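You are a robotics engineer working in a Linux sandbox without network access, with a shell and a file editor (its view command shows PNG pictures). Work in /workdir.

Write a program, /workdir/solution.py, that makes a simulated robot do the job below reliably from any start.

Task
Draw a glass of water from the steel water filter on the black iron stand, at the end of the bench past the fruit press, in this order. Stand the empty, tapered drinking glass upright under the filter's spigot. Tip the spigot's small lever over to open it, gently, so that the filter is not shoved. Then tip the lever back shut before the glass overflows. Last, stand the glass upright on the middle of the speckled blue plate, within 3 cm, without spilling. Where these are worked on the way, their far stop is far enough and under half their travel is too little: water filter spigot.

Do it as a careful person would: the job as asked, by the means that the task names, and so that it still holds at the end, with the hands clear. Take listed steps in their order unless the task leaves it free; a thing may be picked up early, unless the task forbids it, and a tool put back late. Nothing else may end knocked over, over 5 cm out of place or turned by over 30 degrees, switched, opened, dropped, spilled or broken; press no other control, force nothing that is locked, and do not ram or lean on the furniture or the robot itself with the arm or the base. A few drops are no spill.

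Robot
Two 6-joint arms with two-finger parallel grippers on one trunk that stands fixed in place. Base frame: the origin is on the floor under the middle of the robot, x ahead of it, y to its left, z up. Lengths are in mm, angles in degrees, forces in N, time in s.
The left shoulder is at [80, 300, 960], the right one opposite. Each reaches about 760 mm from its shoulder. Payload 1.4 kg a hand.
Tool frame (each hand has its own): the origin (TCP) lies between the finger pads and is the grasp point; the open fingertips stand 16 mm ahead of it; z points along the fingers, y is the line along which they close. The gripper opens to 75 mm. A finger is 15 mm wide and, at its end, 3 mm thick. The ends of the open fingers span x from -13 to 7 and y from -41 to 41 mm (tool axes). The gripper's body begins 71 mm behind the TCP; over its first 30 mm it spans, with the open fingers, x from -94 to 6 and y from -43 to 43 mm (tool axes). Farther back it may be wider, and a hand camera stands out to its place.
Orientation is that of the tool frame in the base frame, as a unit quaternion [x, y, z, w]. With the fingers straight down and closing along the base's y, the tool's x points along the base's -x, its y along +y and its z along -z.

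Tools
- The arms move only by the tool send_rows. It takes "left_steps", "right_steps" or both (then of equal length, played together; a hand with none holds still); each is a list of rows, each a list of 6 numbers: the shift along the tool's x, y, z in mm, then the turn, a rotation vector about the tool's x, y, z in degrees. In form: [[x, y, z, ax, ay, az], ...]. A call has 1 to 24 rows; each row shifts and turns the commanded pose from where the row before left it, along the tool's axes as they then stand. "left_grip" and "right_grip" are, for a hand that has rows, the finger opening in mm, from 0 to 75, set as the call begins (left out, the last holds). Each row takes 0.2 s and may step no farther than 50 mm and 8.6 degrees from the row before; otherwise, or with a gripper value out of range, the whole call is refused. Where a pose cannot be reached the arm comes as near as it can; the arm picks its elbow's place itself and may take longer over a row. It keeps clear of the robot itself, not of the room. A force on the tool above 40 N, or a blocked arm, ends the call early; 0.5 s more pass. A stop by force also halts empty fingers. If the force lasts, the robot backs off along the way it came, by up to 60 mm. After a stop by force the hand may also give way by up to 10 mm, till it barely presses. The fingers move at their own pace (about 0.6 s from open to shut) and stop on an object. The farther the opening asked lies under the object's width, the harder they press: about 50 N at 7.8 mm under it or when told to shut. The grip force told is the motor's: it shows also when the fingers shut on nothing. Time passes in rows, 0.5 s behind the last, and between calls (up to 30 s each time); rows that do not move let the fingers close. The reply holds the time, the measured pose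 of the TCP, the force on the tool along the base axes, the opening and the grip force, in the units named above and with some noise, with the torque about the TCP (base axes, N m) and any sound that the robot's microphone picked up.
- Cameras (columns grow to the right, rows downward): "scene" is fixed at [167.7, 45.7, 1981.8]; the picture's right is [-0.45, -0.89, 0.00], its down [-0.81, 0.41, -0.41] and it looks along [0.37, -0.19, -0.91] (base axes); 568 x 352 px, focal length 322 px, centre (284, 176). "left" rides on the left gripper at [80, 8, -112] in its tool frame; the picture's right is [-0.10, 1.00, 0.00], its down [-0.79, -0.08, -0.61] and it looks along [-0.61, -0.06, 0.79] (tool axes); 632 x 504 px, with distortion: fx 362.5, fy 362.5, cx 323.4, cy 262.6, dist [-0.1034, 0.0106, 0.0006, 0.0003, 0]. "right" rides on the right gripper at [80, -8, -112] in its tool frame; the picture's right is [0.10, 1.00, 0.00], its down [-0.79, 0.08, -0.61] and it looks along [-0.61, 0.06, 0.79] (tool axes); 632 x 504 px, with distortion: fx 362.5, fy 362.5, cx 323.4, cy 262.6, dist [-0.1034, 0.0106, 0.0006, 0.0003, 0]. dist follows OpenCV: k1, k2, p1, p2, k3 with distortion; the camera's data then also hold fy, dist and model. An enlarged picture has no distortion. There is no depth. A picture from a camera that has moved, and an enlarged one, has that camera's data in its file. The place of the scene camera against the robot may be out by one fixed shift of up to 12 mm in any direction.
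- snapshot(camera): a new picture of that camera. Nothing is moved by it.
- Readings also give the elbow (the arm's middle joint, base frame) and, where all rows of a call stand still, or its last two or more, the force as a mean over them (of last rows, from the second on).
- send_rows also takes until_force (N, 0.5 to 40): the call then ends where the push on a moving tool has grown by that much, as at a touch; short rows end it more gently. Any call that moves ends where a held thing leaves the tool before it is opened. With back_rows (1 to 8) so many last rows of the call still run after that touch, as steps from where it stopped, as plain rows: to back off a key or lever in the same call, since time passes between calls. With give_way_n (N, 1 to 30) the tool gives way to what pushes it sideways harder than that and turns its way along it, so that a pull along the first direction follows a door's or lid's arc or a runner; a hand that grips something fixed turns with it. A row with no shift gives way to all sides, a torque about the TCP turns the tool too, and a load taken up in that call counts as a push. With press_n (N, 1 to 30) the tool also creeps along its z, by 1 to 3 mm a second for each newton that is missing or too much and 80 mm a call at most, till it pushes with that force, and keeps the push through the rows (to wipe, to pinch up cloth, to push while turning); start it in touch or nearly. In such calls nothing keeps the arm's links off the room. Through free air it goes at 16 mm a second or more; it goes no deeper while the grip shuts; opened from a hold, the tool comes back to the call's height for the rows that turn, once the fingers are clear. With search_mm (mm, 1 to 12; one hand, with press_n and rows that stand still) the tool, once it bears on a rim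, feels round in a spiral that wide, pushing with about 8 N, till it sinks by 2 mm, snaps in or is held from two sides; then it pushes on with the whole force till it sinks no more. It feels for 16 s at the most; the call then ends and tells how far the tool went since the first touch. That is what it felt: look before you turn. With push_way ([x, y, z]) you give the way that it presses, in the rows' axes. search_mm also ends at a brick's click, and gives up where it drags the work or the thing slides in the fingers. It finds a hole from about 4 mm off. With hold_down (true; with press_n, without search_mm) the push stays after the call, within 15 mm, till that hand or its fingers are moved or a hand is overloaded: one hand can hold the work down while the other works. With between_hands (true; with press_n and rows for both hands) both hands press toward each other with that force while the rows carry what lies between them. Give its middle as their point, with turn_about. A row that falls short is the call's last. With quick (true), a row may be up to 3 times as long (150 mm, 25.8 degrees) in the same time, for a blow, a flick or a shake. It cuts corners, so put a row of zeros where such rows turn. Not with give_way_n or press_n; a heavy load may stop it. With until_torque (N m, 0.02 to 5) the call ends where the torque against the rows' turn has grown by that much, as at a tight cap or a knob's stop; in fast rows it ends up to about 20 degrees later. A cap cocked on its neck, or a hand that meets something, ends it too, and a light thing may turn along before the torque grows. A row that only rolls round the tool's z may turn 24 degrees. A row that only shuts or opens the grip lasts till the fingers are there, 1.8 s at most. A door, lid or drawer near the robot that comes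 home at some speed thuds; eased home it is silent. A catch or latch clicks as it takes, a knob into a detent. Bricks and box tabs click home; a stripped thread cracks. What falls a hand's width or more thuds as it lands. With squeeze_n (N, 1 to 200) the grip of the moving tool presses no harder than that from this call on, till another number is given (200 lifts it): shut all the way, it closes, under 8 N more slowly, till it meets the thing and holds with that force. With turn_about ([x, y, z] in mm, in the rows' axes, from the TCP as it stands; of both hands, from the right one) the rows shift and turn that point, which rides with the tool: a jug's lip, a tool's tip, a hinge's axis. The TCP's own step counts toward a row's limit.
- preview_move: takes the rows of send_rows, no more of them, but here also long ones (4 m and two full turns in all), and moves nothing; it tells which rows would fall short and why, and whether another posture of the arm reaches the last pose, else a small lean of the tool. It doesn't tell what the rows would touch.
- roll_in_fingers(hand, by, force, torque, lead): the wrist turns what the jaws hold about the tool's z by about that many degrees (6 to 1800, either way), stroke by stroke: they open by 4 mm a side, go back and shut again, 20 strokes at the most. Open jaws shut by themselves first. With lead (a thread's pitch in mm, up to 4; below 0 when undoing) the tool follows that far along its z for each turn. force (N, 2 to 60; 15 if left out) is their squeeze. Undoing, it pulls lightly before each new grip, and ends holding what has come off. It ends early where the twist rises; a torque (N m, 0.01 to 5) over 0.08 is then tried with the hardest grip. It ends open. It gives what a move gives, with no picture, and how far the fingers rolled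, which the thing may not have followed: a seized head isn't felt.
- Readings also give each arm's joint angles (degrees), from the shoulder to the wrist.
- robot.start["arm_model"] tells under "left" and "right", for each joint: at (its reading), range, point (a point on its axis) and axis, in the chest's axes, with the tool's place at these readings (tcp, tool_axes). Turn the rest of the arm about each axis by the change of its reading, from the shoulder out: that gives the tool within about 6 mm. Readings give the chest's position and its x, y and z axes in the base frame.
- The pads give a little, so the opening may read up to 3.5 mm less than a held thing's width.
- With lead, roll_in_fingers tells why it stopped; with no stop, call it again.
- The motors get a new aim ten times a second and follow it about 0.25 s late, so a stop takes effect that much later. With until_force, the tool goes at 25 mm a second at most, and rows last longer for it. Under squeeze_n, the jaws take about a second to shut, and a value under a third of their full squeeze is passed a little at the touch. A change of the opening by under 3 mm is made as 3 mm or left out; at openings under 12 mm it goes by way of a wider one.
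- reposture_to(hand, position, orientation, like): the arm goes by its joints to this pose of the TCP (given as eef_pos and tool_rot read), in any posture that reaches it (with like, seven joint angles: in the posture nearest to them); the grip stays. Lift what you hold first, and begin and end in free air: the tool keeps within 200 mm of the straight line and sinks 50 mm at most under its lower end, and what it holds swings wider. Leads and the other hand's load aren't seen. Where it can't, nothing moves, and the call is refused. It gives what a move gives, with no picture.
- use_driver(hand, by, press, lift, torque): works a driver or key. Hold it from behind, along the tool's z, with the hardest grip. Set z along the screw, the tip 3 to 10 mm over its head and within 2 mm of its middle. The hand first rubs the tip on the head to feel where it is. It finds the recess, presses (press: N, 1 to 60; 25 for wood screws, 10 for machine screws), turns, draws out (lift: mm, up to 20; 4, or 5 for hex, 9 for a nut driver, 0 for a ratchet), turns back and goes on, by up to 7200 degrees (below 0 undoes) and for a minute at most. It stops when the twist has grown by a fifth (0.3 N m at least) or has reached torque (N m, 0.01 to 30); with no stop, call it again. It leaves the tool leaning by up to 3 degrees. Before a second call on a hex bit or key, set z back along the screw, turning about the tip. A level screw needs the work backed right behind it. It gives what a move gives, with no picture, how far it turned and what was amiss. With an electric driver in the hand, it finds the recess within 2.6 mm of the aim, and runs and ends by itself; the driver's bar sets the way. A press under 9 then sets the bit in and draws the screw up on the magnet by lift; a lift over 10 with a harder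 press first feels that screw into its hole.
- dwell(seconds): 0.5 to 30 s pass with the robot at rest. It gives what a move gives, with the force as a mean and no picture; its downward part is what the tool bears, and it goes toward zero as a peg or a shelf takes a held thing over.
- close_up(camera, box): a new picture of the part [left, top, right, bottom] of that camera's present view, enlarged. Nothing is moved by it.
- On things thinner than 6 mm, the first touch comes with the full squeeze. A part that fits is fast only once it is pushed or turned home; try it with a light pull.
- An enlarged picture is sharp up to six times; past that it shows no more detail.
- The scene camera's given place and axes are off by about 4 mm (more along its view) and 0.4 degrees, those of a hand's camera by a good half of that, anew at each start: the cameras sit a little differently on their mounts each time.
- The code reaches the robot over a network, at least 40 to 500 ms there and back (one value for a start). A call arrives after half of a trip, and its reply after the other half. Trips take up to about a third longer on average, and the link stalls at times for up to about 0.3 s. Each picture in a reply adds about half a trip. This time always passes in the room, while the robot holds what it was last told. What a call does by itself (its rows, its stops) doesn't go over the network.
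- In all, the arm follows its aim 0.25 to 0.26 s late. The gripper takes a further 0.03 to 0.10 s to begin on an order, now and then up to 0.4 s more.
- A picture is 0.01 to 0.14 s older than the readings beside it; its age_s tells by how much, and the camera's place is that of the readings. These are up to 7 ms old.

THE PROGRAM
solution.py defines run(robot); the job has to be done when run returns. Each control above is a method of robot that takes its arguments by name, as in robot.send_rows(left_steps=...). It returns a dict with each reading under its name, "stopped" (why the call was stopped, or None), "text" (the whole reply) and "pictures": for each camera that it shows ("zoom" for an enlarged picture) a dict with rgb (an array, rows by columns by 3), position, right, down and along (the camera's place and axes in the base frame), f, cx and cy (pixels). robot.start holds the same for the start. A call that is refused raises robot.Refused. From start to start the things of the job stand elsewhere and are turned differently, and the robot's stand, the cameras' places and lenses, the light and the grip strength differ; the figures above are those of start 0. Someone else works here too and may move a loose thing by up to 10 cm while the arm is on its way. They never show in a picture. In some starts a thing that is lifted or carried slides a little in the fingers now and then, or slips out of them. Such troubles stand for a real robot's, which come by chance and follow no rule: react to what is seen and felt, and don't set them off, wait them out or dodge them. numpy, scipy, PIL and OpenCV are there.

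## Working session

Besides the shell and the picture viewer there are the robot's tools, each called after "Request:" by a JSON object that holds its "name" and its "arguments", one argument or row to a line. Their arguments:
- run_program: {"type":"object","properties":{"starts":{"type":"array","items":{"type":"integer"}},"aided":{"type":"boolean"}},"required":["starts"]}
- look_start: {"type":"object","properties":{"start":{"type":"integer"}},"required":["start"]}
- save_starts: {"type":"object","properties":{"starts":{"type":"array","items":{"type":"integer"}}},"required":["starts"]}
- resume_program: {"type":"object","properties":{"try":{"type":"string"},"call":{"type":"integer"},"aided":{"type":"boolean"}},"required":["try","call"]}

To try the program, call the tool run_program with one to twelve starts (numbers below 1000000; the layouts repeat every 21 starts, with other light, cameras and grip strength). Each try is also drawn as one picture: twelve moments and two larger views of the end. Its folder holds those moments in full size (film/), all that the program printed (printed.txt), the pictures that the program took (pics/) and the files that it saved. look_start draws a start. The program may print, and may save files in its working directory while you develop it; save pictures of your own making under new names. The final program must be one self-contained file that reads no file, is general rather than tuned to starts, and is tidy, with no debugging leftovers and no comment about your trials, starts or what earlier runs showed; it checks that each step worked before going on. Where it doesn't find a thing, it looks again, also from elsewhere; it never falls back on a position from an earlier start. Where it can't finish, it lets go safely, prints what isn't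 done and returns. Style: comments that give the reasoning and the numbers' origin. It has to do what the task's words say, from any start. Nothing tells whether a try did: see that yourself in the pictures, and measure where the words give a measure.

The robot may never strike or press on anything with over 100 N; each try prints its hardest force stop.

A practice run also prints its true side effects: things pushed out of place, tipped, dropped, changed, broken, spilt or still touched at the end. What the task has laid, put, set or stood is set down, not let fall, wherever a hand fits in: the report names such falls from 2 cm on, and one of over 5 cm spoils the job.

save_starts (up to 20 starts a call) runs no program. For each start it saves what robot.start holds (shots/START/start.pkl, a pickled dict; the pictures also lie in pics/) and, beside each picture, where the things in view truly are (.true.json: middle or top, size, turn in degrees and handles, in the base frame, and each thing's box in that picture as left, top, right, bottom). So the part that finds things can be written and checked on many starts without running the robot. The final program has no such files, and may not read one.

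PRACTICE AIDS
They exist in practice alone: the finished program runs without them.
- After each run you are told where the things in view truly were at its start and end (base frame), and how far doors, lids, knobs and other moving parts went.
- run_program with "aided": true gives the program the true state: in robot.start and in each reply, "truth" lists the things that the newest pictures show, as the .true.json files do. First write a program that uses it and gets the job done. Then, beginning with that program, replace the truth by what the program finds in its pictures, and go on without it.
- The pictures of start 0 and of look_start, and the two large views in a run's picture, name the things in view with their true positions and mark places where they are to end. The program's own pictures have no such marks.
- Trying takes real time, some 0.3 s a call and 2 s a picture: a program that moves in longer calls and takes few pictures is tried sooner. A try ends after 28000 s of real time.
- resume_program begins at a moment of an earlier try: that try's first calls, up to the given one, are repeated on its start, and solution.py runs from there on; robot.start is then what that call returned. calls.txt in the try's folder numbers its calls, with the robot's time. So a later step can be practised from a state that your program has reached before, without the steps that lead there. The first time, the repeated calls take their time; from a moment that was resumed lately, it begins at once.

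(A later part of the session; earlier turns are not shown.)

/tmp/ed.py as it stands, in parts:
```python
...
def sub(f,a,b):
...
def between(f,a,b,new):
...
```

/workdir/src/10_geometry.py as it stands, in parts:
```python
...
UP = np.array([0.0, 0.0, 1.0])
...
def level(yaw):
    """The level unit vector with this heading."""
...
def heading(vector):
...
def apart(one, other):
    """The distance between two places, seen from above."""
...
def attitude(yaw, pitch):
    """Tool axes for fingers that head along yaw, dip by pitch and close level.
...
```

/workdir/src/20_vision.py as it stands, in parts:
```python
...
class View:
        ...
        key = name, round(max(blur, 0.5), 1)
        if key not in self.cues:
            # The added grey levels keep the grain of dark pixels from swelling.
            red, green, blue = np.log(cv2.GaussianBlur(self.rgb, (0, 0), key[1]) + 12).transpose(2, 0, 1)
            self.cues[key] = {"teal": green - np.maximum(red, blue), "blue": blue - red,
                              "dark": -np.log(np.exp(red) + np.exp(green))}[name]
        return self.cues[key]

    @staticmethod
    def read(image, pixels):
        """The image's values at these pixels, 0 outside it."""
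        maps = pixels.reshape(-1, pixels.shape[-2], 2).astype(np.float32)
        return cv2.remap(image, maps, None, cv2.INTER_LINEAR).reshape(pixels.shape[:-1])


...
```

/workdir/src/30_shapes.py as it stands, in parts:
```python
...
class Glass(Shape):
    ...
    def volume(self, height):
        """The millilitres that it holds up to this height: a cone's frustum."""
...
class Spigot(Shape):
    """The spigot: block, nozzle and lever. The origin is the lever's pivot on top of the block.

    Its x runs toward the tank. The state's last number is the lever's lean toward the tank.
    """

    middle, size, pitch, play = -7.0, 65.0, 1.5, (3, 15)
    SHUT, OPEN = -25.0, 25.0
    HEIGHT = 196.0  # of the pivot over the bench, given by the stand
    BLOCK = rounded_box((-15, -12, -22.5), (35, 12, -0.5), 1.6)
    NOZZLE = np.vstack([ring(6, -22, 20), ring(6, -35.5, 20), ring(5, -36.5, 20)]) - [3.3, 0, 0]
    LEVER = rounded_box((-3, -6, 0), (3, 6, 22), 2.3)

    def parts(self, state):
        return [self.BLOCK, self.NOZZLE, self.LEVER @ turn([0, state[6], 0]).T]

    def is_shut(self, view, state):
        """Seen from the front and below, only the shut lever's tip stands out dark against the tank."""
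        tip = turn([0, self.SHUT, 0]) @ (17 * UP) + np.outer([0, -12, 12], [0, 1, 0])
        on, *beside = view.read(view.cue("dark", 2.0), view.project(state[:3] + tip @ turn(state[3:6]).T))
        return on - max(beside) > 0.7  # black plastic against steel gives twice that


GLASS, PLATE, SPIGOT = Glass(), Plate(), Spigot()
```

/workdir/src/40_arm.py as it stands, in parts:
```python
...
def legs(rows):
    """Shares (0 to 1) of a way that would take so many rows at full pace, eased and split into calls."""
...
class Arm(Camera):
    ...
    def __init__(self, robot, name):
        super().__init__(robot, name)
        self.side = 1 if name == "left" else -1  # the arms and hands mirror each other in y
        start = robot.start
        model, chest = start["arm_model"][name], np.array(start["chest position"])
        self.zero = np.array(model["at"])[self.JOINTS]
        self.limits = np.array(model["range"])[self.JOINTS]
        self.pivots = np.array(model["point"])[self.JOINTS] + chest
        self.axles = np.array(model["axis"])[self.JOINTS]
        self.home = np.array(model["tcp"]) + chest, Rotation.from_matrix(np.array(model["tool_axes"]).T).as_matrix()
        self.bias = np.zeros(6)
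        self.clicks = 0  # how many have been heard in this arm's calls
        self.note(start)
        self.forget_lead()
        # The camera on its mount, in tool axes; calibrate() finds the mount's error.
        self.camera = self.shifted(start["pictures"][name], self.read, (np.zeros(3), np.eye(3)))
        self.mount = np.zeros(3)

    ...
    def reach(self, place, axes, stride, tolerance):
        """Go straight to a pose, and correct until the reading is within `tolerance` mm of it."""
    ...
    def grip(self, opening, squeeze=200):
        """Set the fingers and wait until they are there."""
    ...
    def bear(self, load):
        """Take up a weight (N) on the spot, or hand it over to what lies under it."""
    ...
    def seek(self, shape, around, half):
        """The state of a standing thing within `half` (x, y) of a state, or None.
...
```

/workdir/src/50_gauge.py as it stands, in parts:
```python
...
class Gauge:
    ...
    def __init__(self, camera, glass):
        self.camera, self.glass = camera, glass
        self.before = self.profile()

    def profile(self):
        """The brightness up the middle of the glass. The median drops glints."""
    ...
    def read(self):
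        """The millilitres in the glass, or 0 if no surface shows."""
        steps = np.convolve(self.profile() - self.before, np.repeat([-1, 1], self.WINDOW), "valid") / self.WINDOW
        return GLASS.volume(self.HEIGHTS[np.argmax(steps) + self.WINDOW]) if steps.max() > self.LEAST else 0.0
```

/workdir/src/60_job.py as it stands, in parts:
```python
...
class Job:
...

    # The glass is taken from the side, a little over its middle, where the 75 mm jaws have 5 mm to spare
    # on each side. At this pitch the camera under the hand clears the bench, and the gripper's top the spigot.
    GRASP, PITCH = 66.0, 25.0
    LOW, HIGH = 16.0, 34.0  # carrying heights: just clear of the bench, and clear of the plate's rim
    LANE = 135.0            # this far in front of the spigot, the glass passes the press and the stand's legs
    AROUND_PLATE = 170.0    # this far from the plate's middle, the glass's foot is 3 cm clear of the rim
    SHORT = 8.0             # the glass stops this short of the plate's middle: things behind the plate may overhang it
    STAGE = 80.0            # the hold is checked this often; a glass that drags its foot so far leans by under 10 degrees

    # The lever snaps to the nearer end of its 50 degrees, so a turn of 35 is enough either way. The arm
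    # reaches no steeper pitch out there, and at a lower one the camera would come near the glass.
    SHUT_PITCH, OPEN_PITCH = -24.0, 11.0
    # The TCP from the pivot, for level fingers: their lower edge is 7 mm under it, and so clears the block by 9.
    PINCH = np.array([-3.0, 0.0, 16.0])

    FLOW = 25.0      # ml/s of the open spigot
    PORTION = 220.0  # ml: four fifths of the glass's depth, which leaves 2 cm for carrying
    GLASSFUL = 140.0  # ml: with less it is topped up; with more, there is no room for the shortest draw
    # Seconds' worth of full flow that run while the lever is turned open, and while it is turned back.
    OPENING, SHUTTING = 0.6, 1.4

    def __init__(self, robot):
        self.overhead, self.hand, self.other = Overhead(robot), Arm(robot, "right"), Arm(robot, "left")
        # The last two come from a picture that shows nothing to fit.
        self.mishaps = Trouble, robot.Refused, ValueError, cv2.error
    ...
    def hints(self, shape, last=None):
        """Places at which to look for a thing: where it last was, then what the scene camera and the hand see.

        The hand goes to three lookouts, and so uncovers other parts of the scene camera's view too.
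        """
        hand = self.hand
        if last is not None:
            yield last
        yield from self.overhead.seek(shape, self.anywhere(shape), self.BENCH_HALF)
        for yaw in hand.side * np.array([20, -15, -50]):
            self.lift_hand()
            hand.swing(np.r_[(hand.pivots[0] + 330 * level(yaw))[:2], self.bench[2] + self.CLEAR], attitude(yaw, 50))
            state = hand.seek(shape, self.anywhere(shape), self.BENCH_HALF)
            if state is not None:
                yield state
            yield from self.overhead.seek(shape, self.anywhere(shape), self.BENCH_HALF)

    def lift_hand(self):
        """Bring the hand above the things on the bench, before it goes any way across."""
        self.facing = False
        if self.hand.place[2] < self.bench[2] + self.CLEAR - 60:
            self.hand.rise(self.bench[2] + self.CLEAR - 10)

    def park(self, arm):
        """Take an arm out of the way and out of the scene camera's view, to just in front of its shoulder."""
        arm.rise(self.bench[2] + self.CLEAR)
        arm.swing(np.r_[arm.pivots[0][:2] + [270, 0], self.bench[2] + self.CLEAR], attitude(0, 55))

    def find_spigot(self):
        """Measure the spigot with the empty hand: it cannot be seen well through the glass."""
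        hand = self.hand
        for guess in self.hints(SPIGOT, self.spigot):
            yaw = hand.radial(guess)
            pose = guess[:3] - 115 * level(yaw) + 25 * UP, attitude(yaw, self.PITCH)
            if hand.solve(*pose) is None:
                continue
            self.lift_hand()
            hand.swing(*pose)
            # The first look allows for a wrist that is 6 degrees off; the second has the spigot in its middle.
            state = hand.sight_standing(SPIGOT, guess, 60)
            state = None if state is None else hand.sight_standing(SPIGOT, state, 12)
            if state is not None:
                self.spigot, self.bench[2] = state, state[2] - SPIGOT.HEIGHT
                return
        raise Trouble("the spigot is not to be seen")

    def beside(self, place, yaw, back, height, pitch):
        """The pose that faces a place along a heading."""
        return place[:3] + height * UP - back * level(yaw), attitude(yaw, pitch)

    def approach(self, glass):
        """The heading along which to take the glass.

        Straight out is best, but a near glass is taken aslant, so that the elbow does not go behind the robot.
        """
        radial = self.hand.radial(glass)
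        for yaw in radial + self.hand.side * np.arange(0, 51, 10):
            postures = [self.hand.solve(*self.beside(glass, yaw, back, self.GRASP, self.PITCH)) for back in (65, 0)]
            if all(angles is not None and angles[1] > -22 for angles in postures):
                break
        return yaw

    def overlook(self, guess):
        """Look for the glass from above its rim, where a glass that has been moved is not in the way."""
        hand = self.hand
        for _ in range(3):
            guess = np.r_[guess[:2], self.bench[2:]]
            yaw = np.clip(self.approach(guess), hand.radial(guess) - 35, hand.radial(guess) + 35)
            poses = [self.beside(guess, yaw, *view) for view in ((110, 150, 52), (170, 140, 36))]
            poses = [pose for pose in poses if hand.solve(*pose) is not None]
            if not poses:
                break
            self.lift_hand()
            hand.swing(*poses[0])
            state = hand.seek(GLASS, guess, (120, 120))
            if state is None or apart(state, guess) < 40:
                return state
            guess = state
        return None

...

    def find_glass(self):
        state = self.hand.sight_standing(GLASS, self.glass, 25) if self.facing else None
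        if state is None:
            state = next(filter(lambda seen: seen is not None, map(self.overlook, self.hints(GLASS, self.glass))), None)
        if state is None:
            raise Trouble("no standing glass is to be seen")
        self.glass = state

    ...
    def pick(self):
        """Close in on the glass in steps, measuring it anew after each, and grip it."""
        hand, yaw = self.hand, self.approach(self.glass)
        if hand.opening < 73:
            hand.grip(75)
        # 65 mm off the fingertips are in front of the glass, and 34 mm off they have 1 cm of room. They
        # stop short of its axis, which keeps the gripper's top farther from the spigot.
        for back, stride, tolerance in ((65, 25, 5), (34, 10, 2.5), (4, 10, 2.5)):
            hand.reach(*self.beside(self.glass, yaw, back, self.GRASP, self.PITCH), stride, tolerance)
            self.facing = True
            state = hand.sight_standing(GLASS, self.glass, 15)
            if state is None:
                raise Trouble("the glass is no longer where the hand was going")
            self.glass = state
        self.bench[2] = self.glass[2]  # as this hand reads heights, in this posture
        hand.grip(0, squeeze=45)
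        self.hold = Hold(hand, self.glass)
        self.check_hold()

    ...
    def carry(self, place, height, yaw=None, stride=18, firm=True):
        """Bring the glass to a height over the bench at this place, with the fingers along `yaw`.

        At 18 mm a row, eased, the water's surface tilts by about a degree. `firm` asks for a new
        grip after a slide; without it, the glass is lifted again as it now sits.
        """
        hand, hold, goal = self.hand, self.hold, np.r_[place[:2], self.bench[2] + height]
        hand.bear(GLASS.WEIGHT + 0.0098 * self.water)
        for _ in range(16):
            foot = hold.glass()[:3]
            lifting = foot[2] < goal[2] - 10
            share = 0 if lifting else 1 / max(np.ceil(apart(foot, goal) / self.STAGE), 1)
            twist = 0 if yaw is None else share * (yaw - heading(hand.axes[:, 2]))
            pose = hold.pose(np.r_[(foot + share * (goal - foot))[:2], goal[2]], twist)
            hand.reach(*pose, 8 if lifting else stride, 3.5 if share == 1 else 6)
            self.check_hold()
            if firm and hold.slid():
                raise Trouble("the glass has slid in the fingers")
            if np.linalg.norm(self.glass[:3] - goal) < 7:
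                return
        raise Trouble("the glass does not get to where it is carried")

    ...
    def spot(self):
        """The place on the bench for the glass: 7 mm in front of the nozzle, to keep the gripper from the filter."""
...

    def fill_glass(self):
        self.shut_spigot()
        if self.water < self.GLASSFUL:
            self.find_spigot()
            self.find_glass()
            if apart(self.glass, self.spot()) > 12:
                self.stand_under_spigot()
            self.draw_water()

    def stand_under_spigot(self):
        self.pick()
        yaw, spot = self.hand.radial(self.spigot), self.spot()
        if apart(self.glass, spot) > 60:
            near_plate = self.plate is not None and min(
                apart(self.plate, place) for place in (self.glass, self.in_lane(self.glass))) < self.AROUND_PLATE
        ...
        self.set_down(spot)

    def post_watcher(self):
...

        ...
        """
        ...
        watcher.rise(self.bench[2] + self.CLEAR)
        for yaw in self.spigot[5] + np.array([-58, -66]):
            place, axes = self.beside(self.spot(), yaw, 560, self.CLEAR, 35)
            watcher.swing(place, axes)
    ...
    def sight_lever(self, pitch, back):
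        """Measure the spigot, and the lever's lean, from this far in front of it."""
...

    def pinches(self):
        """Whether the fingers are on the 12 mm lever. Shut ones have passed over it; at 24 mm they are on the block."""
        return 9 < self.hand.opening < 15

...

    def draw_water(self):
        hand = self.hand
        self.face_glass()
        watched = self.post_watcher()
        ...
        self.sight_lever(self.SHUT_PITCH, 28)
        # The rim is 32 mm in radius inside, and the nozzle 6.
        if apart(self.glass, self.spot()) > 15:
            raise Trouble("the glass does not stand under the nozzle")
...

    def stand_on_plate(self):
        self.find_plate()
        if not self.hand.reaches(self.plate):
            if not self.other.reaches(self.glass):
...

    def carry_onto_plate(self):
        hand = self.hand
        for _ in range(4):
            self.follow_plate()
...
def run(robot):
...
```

```bash
cd /workdir; cat > /tmp/e9.py <<'EOF'
import sys; sys.path.insert(0,'/tmp')
from ed import *
G,V,S,C,A,W,J=['src/'+n for n in '10_geometry.py 20_vision.py 30_shapes.py 35_camera.py 40_arm.py 50_gauge.py 60_job.py'.split()]
sub(S,"    SHUT, OPEN = -25.0, 25.0\n","    SHUT = -25.0    # open, the lever leans as far the other way\n")
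s=open(A).read().replace('self.home','self.tool'); open(A,'w').write(s)
sub(J,"    STAGE = 80.0            # the hold is checked this often; a glass that drags its foot so far leans by under 10 degrees\n",
      "    STAGE = 80.0            # the hold is checked this often, so that a glass that has slid is not dragged far\n")
sub(J,"    FLOW = 25.0      # ml/s of the open spigot\n    PORTION = 220.0  # ml:","    FLOW = 25.0       # ml/s of the open spigot, from the rise of the level; the gauge checks it on the way\n    PORTION = 220.0   # ml:")
sub(J,'''        The hand goes to three lookouts, and so uncovers other parts of the scene camera's view too.
''','''        The hand goes to three lookouts, 35 degrees apart so that their views overlap,
        and so uncovers other parts of the scene camera's view too.
''')
sub(J,'''        """Bring the hand above the things on the bench, before it goes any way across."""
        self.facing = False
        if self.hand.place[2] < self.bench[2] + self.CLEAR - 60:
''','''        """Bring a hand that is lower than the glass's rim above the things on the bench, before it goes across."""
        self.facing = False
        if self.hand.place[2] < self.bench[2] + GLASS.HEIGHT + 15:
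''')
sub(J,'''        """Take an arm out of the way and out of the scene camera's view, to just in front of its shoulder."""
''','''        """Take an arm out of the scene camera's way: as near to its shoulder as the elbow stays beside the trunk."""
''')
sub(J,'''            pose = guess[:3] - 115 * level(yaw) + 25 * UP, attitude(yaw, self.PITCH)
''','''            pose = self.beside(guess, yaw, 115, 25, self.PITCH)  # far enough off for a guess that is 6 cm out
''')
sub(J,'''        """The pose that faces a place along a heading."""''','''        """The pose that faces a place along a heading, from so far back and so high over it."""''')
sub(J,'''    def beside(self, place, yaw, back, height, pitch):''','''    @staticmethod
    def beside(place, yaw, back, height, pitch):''')
sub(J,'''        Straight out is best, but a near glass is taken aslant, so that the elbow does not go behind the robot.
''','''        Straight out is best. A near glass is taken aslant, for an upper arm that leans
        back by over 22 degrees puts the elbow behind the robot, where no camera looks.
''')
sub(J,'''            poses = [self.beside(guess, yaw, *view) for view in ((110, 150, 52), (170, 140, 36))]
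''','''            # Steeply from near by, or flatter and from farther off where the arm does not reach that.
            poses = [self.beside(guess, yaw, *view) for view in ((110, 150, 52), (170, 140, 36))]
''')
sub(J,'''            state = hand.seek(GLASS, guess, (120, 120))
            if state is None or apart(state, guess) < 40:
''','''            state = hand.seek(GLASS, guess, (120, 120))  # it may have been moved by 10 cm
            if state is None or apart(state, guess) < 40:  # else look again, with it in the picture's middle
''')
sub(J,'''    def find_glass(self):
''','''    def find_glass(self):
        """Measure the standing glass from where the hand is, or else wherever there is a hint of it."""
''')
sub(J,'''            state = next(filter(lambda seen: seen is not None, map(self.overlook, self.hints(GLASS, self.glass))), None)
''','''            sightings = map(self.overlook, self.hints(GLASS, self.glass))
            state = next((seen for seen in sightings if seen is not None), None)
''')
sub(J,"        hand.grip(0, squeeze=45)\n","        hand.grip(0, squeeze=45)  # ten times the full glass's weight\n")
sub(J,"        hand.bear(GLASS.WEIGHT + 0.0098 * self.water)\n        for _ in range(16):\n","        hand.bear(GLASS.WEIGHT + 0.0098 * self.water)\n        for _ in range(16):  # twice the stages of the longest way\n")
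sub(J,'''    def fill_glass(self):
''','''    def fill_glass(self):
        """Stand the glass under the spigot and fill it, leaving out what is already done."""
''')
sub(J,'''    def stand_under_spigot(self):
''','''    def stand_under_spigot(self):
        """Carry the glass along the lane, and then straight in between the stand's legs."""
''')
sub(J,'''        for yaw in self.spigot[5] + np.array([-58, -66]):
''','''        # Both lines of sight pass in front of the press. From 56 cm off, the hand keeps clear of the other arm.
        for yaw in self.spigot[5] + np.array([-58, -66]):
''')
sub(J,'''    def draw_water(self):
''','''    def draw_water(self):
        """Open the spigot over the glass, and shut it when the portion has run."""
''')
sub(J,'''        # The rim is 32 mm in radius inside, and the nozzle 6.
''','''        # The rim is 32 mm in radius inside; take off the nozzle's 6 and a centimetre for the arm's error.
''')
sub(J,'''    def stand_on_plate(self):
''','''    def stand_on_plate(self):
        """Stand the full glass on the plate's middle. For a far plate, it is set down for the other hand to take."""
''')
sub(J,'''    def carry_onto_plate(self):
''','''    def carry_onto_plate(self):
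        """Carry the glass over the rim and set it down, measuring the plate twice on the way."""
''')
sub(J,'''    def pinches(self):
        """Whether the fingers are on the 12 mm lever. Shut ones have passed over it; at 24 mm they are on the block."""
''','''    def pinches(self):
        """Whether the fingers are on the 12 mm lever. Shut, they have passed over it; at 24, they hold the block."""
''')
EOF
python3 /tmp/e9.py; sh dev/final.sh; awk 'length>120{print FILENAME":"FNR": "length}' solution.py; python3 -c "import solution"; wc -l solution.py; sed -n '/def pick/,$p' solution.py
```

```text
1393 solution.py
    def pick(self):
        """Close in on the glass in steps, measuring it anew after each, and grip it."""
        hand, yaw = self.hand, self.approach(self.glass)
        if hand.opening < 73:
            hand.grip(75)
        # 65 mm off the fingertips are in front of the glass, and 34 mm off they have 1 cm of room. They
        # stop short of its axis, which keeps the gripper's top farther from the spigot.
        for back, stride, tolerance in ((65, 25, 5), (34, 10, 2.5), (4, 10, 2.5)):
            hand.reach(*self.beside(self.glass, yaw, back, self.GRASP, self.PITCH), stride, tolerance)
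            self.facing = True
            state = hand.sight_standing(GLASS, self.glass, 15)
            if state is None:
                raise Trouble("the glass is no longer where the hand was going")
            self.glass = state
        self.bench[2] = self.glass[2]  # as this hand reads heights, in this posture
        hand.grip(0, squeeze=45)  # ten times the full glass's weight
        self.hold = Hold(hand, self.glass)
        self.check_hold()

    def check_hold(self):
        """See that the glass is in the fingers, and where: it may have slid."""
        hand, held = self.hand, self.hold.check()
        self.glass = self.hold.glass()
        if not held:
            # Fingers that have ridden up off the glass must not open inside its rim.
            self.hold = None
            hand.relax()
            hand.move(hand.place + 15 * UP, stride=8)
            raise Trouble("the glass is not in the fingers")

    def carry(self, place, height, yaw=None, stride=18, firm=True):
        """Bring the glass to a height over the bench at this place, with the fingers along `yaw`.

        At 18 mm a row, eased, the water's surface tilts by about a degree. `firm` asks for a new
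        grip after a slide; without it, the glass is lifted again as it now sits.
        """
        hand, hold, goal = self.hand, self.hold, np.r_[place[:2], self.bench[2] + height]
        hand.bear(GLASS.WEIGHT + 0.0098 * self.water)
        for _ in range(16):  # twice the stages of the longest way
            foot = hold.glass()[:3]
            lifting = foot[2] < goal[2] - 10
            share = 0 if lifting else 1 / max(np.ceil(apart(foot, goal) / self.STAGE), 1)
            twist = 0 if yaw is None else share * (yaw - heading(hand.axes[:, 2]))
            pose = hold.pose(np.r_[(foot + share * (goal - foot))[:2], goal[2]], twist)
            hand.reach(*pose, 8 if lifting else stride, 3.5 if share == 1 else 6)
            self.check_hold()
            if firm and hold.slid():
                raise Trouble("the glass has slid in the fingers")
            if np.linalg.norm(self.glass[:3] - goal) < 7:
                return
        raise Trouble("the glass does not get to where it is carried")

    def lower(self, place, height=0.0):
        """Lower the glass onto a top at this height over the bench.

        Friction swamps the force readings, but the soft joints tell instead: once the arm stops
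        bearing the weight, a glass that does not stand yet sinks on, by 15 mm or more.
        """
        hand, hold = self.hand, self.hold
        foot = np.r_[place[:2], self.bench[2] + height]
        for _ in range(4):
            hand.move(*hold.pose(foot), stride=4, free=False)
            hand.bear(0)
            self.glass = hold.glass()
            if self.glass[2] > foot[2] - 4:
                break
            foot[2] = self.glass[2] - 2

    def set_down(self, place, height=0.0):
        """Bring the glass exactly over a place, stand it there and let it go."""
        self.carry(place, height + 8, stride=8, firm=False)
        self.lower(place, height)
        self.let_go()

    def avoid_rim(self):
        """Bring a held glass that is near the plate's rim well inside or outside of it."""
        if self.hold is None:
            return
        self.hand.pause(1)  # fingers that have lost it take a moment to shut
        self.check_hold()
        off = np.inf if self.plate is None else max(apart(self.glass, self.plate), 1.0)
        if off < PLATE.RADIUS + GLASS.FOOT + 20:
            wanted = min(off, self.SHORT) if off < PLATE.RADIUS - GLASS.FOOT else self.AROUND_PLATE
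            place = self.plate[:3] + (self.glass - self.plate)[:3] * wanted / off
            if apart(place, self.glass) > 15 and self.hand.reaches(place):
                self.carry(place, self.HIGH, firm=False)

    def put_down(self):
        """Stand a glass that is still held on what lies under it."""
        if self.hold is not None:
            self.glass = self.hold.glass()
            on_plate = self.plate is not None and apart(self.glass, self.plate) < PLATE.RADIUS
            self.lower(self.glass, PLATE.WELL if on_plate else 0.0)

    def let_go(self):
        """Open the hand and draw it back, until the fingertips are 2 cm from a glass that was in it."""
        hand, slid = self.hand, self.hold is not None and self.hold.slid()
        self.hold, self.facing = None, False
        hand.relax()
        hand.grip(75)
        yaw = heading(hand.axes[:, 2])
        if slid:  # up by the rim, the open fingers have only 2 mm of room and would drag the glass along
            foot = np.r_[self.glass[:2], max(self.glass[2], self.bench[2])]
            hand.move(*self.beside(foot, yaw, 4, self.GRASP, self.PITCH), stride=8)
        if hand.axes[2, 2] > -0.7:  # a steeper hand is above everything
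            hand.move(hand.place - 75 * level(yaw) + 6 * UP, stride=12)

    # ------------------------------------------------------------ under the spigot

    def spot(self):
        """The place on the bench for the glass: 7 mm in front of the nozzle, to keep the gripper from the filter."""
        return self.spigot[:3] - 10 * level(self.spigot[5]) - SPIGOT.HEIGHT * UP

    def in_lane(self, place):
        """A place, drawn back to the lane if it lies farther out."""
        front = level(self.spigot[5])
        return place[:3] - front * max((place[:3] - self.spot()) @ front + self.LANE, 0)

    def lane_end(self):
        """The place from which the glass goes in under the spigot."""
        return self.spot() - self.LANE * level(self.hand.radial(self.spigot))

    def fill_glass(self):
        """Stand the glass under the spigot and fill it, leaving out what is already done."""
        self.shut_spigot()
        if self.water < self.GLASSFUL:
            self.find_spigot()
            self.find_glass()
            if apart(self.glass, self.spot()) > 12:
                self.stand_under_spigot()
            self.draw_water()

    def stand_under_spigot(self):
        """Carry the glass along the lane, and then straight in between the stand's legs."""
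        self.pick()
        yaw, spot = self.hand.radial(self.spigot), self.spot()
        if apart(self.glass, spot) > 60:
            near_plate = self.plate is not None and min(
                apart(self.plate, place) for place in (self.glass, self.in_lane(self.glass))) < self.AROUND_PLATE
            height = self.HIGH if near_plate else self.LOW
            self.carry(self.in_lane(self.glass), height)
            self.carry(self.lane_end(), height, yaw)
            self.carry(self.glass, self.LOW)
        self.carry(spot, self.LOW, yaw, stride=12)
        self.set_down(spot)

    def post_watcher(self):
        """Put the left hand where it sees the glass from the side, past the press and under the right arm.

        Gives the glass's state as that hand sees it.
        """
        watcher = self.other
        watcher.rise(self.bench[2] + self.CLEAR)
        # Both lines of sight pass in front of the press. From 56 cm off, the hand keeps clear of the other arm.
        for yaw in self.spigot[5] + np.array([-58, -66]):
            place, axes = self.beside(self.spot(), yaw, 560, self.CLEAR, 35)
            watcher.swing(place, axes)
            watcher.move(place - 55 * UP)
            # A wrist that is 6 degrees off puts things 8 cm off at this range.
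            state = watcher.sight(GLASS, np.r_[self.glass[:3], 0, 0, 0], 90)
            state = None if state is None else watcher.sight(GLASS, state, 30)
            if state is not None:
                return state
            watcher.move(place)
        raise Trouble("the left hand does not see the glass under the spigot")

    def stays(self, watched):
        """Whether the watcher still sees the glass's rim within 7 mm of where it was."""
        state, view = self.other.sight(GLASS, watched, 20), self.other.view()
        if state is None:
            return False
        rims = view.project([seen[:3] + turn(seen[3:6]) @ (GLASS.HEIGHT * UP) for seen in (state, watched)])
        return apart(*rims) < 7 * view.scale(watched[:3])

    # ------------------------------------------------------------ the lever

    def at_lever(self, pitch, back=0.0, up=0.0):
        """The pose that pinches the lever by its sides. All pitches lie on one circle around its pivot."""
        frame = turn(self.spigot[5] * UP)
        place = self.spigot[:3] + frame @ (turn([0, pitch, 0]) @ self.PINCH + [-back, 0, up])
        return place, frame @ attitude(0, pitch)

    def sight_lever(self, pitch, back):
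        """Measure the spigot, and the lever's lean, from this far in front of it."""
        self.hand.reach(*self.at_lever(pitch, back, 3), 10, 3)
        state = self.hand.sight_standing(SPIGOT, self.spigot, 15)
        if state is None:
            raise Trouble("the spigot is no longer where the hand was going")
        self.spigot = state

    def pinches(self):
        """Whether the fingers are on the 12 mm lever. Shut, they have passed over it; at 24, they hold the block."""
        return 9 < self.hand.opening < 15

    def pinch(self, pitch):
        """Grip the lever hard, a little higher or lower after a miss."""
        for _ in range(3):
            self.hand.grip(0)
            if self.pinches():
                return
            self.spigot[2] += 4 if self.hand.opening > 12 else -4
            self.hand.move(*self.at_lever(pitch), stride=5, grip=34)
        raise Trouble("the fingers do not get hold of the lever")

    def tip(self, start, end):
        """Turn the pinched lever about its pivot, and let it snap home. Gives the time at which the turn ended.

        A push that is hard enough to tip the lever can slide the whole filter on its stand; a twist cannot.
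        """
        self.hand.trace(lambda t: self.at_lever(start + (end - start) * t), abs(end - start) / 7, free=False)
        ended = self.hand.time
        self.hand.grip(26)
        return ended

    def draw_water(self):
        """Open the spigot over the glass, and shut it when the portion has run."""
        hand = self.hand
        self.face_glass()
        watched = self.post_watcher()
        self.find_glass()
        self.facing = False
        hand.move(*self.at_lever(0, 100, 5), stride=25, grip=34)
        self.sight_lever(-12, 55)
        self.sight_lever(self.SHUT_PITCH, 28)
        # The rim is 32 mm in radius inside; take off the nozzle's 6 and a centimetre for the arm's error.
        if apart(self.glass, self.spot()) > 15:
            raise Trouble("the glass does not stand under the nozzle")
        self.stood = True
        hand.reach(*self.at_lever(self.SHUT_PITCH), 5, 2)
        self.pinch(self.SHUT_PITCH)
        if not self.stays(watched):
            raise Trouble("the glass has been moved from under the spigot")
        gauge, before, clicks = Gauge(self.other, watched), self.water, hand.clicks

        self.open_since = hand.time  # from here on, any mishap has the lever tipped back first
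        self.open_since = self.tip(self.SHUT_PITCH, self.OPEN_PITCH) - self.OPENING
        snapped = hand.clicks > clicks
        self.pinch(self.OPEN_PITCH)
        self.let_run(gauge)
        self.shut_spigot()

        # If no surface shows, the clock's figure stands, provided that the lever was heard to snap open.
        self.water = gauge.read() or (self.water if snapped else before)
        print(f"The glass holds about {self.water:.0f} ml.")
        if self.water < self.GLASSFUL:
            raise Trouble("too little water has run")
        self.park(self.other)
        hand.move(*self.at_lever(0, 100, 5), stride=25, grip=75)
        self.face_glass()

    def let_run(self, gauge):
        """Wait until the water that runs while the lever is tipped back will just complete the portion.

        It reckons on from the last good reading, so a gauge that shows nothing leaves it to the clock.
        """
        hand, when, water, flow = self.hand, self.open_since, self.water, self.FLOW
        lap = 2.0  # seconds that a reading takes, until one has been timed
        while (left := when + (self.PORTION - water) / flow - self.SHUTTING - hand.time) > lap:
            asked, reading = hand.time, gauge.read()
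            hand.pause(0.5)  # pictures come without the time
            lap = hand.time - asked
            # A reading that has hardly risen is not the water's surface.
            if reading > water + 0.3 * self.FLOW * (asked - when):
                when, water = asked + 0.3 * (lap - 0.5), reading
                flow = max(self.FLOW, (water - self.water) / (when - self.open_since))
        time.sleep(max(left, 0))

    def shut_spigot(self):
        """Tip the lever back at once if it may be open, and only then take the time to look at it."""
        hand = self.hand
        if self.open_since is None:
            return
        for _ in range(3):
            if not self.pinches():
                hand.move(*self.at_lever(self.OPEN_PITCH), stride=15, grip=34)
                self.pinch(self.OPEN_PITCH)
            ended = self.tip(self.OPEN_PITCH, self.SHUT_PITCH) - self.OPENING
            hand.move(*self.at_lever(-15, 40, 3), stride=20, grip=34)
            state = hand.sight_standing(SPIGOT, self.spigot, 15)
            self.spigot = self.spigot if state is None else state
            if SPIGOT.is_shut(hand.look(self.spigot[:3], 2 * SPIGOT.size), self.spigot):
                self.water, self.open_since = self.water + self.FLOW * (ended - self.open_since), None
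                return
        raise Trouble("the spigot does not shut")

    # ------------------------------------------------------------ onto the plate

    def sight_plate(self, slack, enough=None):
        """Measure the plate with the hand's camera, around the glass in front of it."""
        state = self.hand.sight(PLATE, self.plate, slack, GLASS.points(self.glass), enough)
        if state is not None:
            self.plate = np.r_[state[:3], 0, 0, 0]
        return state is not None

    def follow_plate(self):
        """Ask the scene camera where the plate now lies; if the arm hides it, the last place stands."""
        state = next(self.overhead.seek(PLATE, self.plate, (120, 120)), self.plate)
        self.plate = np.r_[state[:2], self.bench[2:]]

    def stand_on_plate(self):
        """Stand the full glass on the plate's middle. For a far plate, it is set down for the other hand to take."""
        self.find_plate()
        if not self.hand.reaches(self.plate):
            if not self.other.reaches(self.glass):
                self.fetch_glass()
                self.set_down(self.glass)
            self.park(self.hand)
            self.hand, self.other, self.facing = self.other, self.hand, False
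        self.fetch_glass()
        self.carry_onto_plate()
        self.park(self.hand)
        off = self.off_middle()
        print(f"The glass stands {off:.0f} mm from the plate's middle.")
        # The task allows 30 mm; the rest is kept for the error of this measure.
        if off > 24:
            raise Trouble("the glass is too far from the plate's middle")
        self.served = True

    def fetch_glass(self):
        """Take the glass and carry it low, for as long as a plate that is moved by 10 cm cannot come in the way."""
        self.find_glass()
        self.pick()
        if apart(self.glass, self.spot()) < self.LANE - 15:
            self.carry(self.lane_end(), self.LOW, stride=12)
        way, near = apart(self.glass, self.plate), self.AROUND_PLATE + 90
        if way > near + 30:
            place = self.in_lane(self.plate[:3] + (self.glass - self.plate)[:3] * near / way)
            self.carry(place, self.LOW, self.hand.radial(place))

    def carry_onto_plate(self):
        """Carry the glass over the rim and set it down, measuring the plate twice on the way."""
        hand = self.hand
        for _ in range(4):
            self.follow_plate()
            if not hand.reaches(self.plate):
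                raise Trouble("the plate has been moved out of this hand's reach")
            yaw = hand.radial(self.plate)
            # From 7 cm short of the middle, the camera sees two thirds of the rim.
            self.carry(self.plate[:3] - 70 * level(yaw), self.HIGH, yaw)
            if self.sight_plate(45):
                break
        else:
            raise Trouble("the hand does not see the plate")
        self.bench[2] = self.plate[2]
        # Once inside the rim the glass can go lower. Only the far quarter of the rim shows from here.
        self.carry(self.plate[:3] - 35 * level(yaw), self.HIGH - 10, stride=10, firm=False)
        if not self.sight_plate(15, enough=0.3):
            raise Trouble("the plate is no longer where the hand was going")
        self.set_down(self.plate[:3] - self.SHORT * level(yaw), PLATE.WELL)

    def off_middle(self):
        """How far the standing glass is from the plate's middle.

        The scene camera tells best, for it looks from above and its own error is the same for both.
        """
        plate = self.overhead.sight(PLATE, self.plate, 40)
        foot = None if plate is None else self.overhead.glass_on(plate)
        if foot is not None:
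            return apart(foot, plate)
        self.find_glass()
        if not self.sight_plate(40):
            raise Trouble("the plate is not seen around the glass")
        return apart(self.glass, self.plate)


def run(robot):
    Job(robot).do()
```

```bash
cd /workdir; cat > /tmp/e10.py <<'EOF'
import sys; sys.path.insert(0,'/tmp')
from ed import *
G,V,S,C,A,W,J=['src/'+n for n in '10_geometry.py 20_vision.py 30_shapes.py 35_camera.py 40_arm.py 50_gauge.py 60_job.py'.split()]
sub(W,"        self.before = self.profile()\n","        self.before, self.highest = self.profile(), 0.0\n")
between(W,"        return GLASS.volume(self.HEIGHTS",None,'''        water = GLASS.volume(self.HEIGHTS[np.argmax(steps) + self.WINDOW])
        if steps.max() < self.LEAST or water < self.highest:  # the level cannot fall
            return 0.0
        self.highest = water
        return water
''')
sub(J,"                when, water = asked + 0.3 * (lap - 0.5), reading\n","                when, water = asked + 0.3 * (lap - 0.5), reading  # the picture is taken early in the lap\n")
sub(J,'"""Measure the spigot, and the lever\'s lean, from this far in front of it."""','"""Measure the spigot from this far in front of the lever."""')
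sub(J,"        self.sight_lever(-12, 55)\n","        # Two looks on the way in, so that the last 28 mm are gone in the posture in which it was measured.\n        self.sight_lever(-12, 55)\n")
sub(J,"        self.hand.grip(26)\n","        self.hand.grip(26)  # 7 mm of room on each side\n")
sub(J,"            if apart(self.glass, self.spot()) > 12:\n","            if apart(self.glass, self.spot()) > 12:  # a little stricter than the check before the lever is opened\n")
sub(J,"        if apart(self.glass, spot) > 60:\n","        if apart(self.glass, spot) > 60:  # a nearer one has nothing in its way\n")
sub(J,"            hand.reach(*pose, 8 if lifting else stride, 3.5 if share == 1 else 6)\n","            # The joints' friction leaves 2 or 3 mm of error, so only the last stage asks for that little.\n            hand.reach(*pose, 8 if lifting else stride, 3.5 if share == 1 else 6)\n")
EOF
python3 /tmp/e10.py; sh dev/final.sh; awk 'length>120{print FILENAME":"FNR": "length}' solution.py; python3 -c "import solution"; md5sum solution.py
```

```text
9076c68f5fddfc7bfb94fad230caf304  solution.py
```

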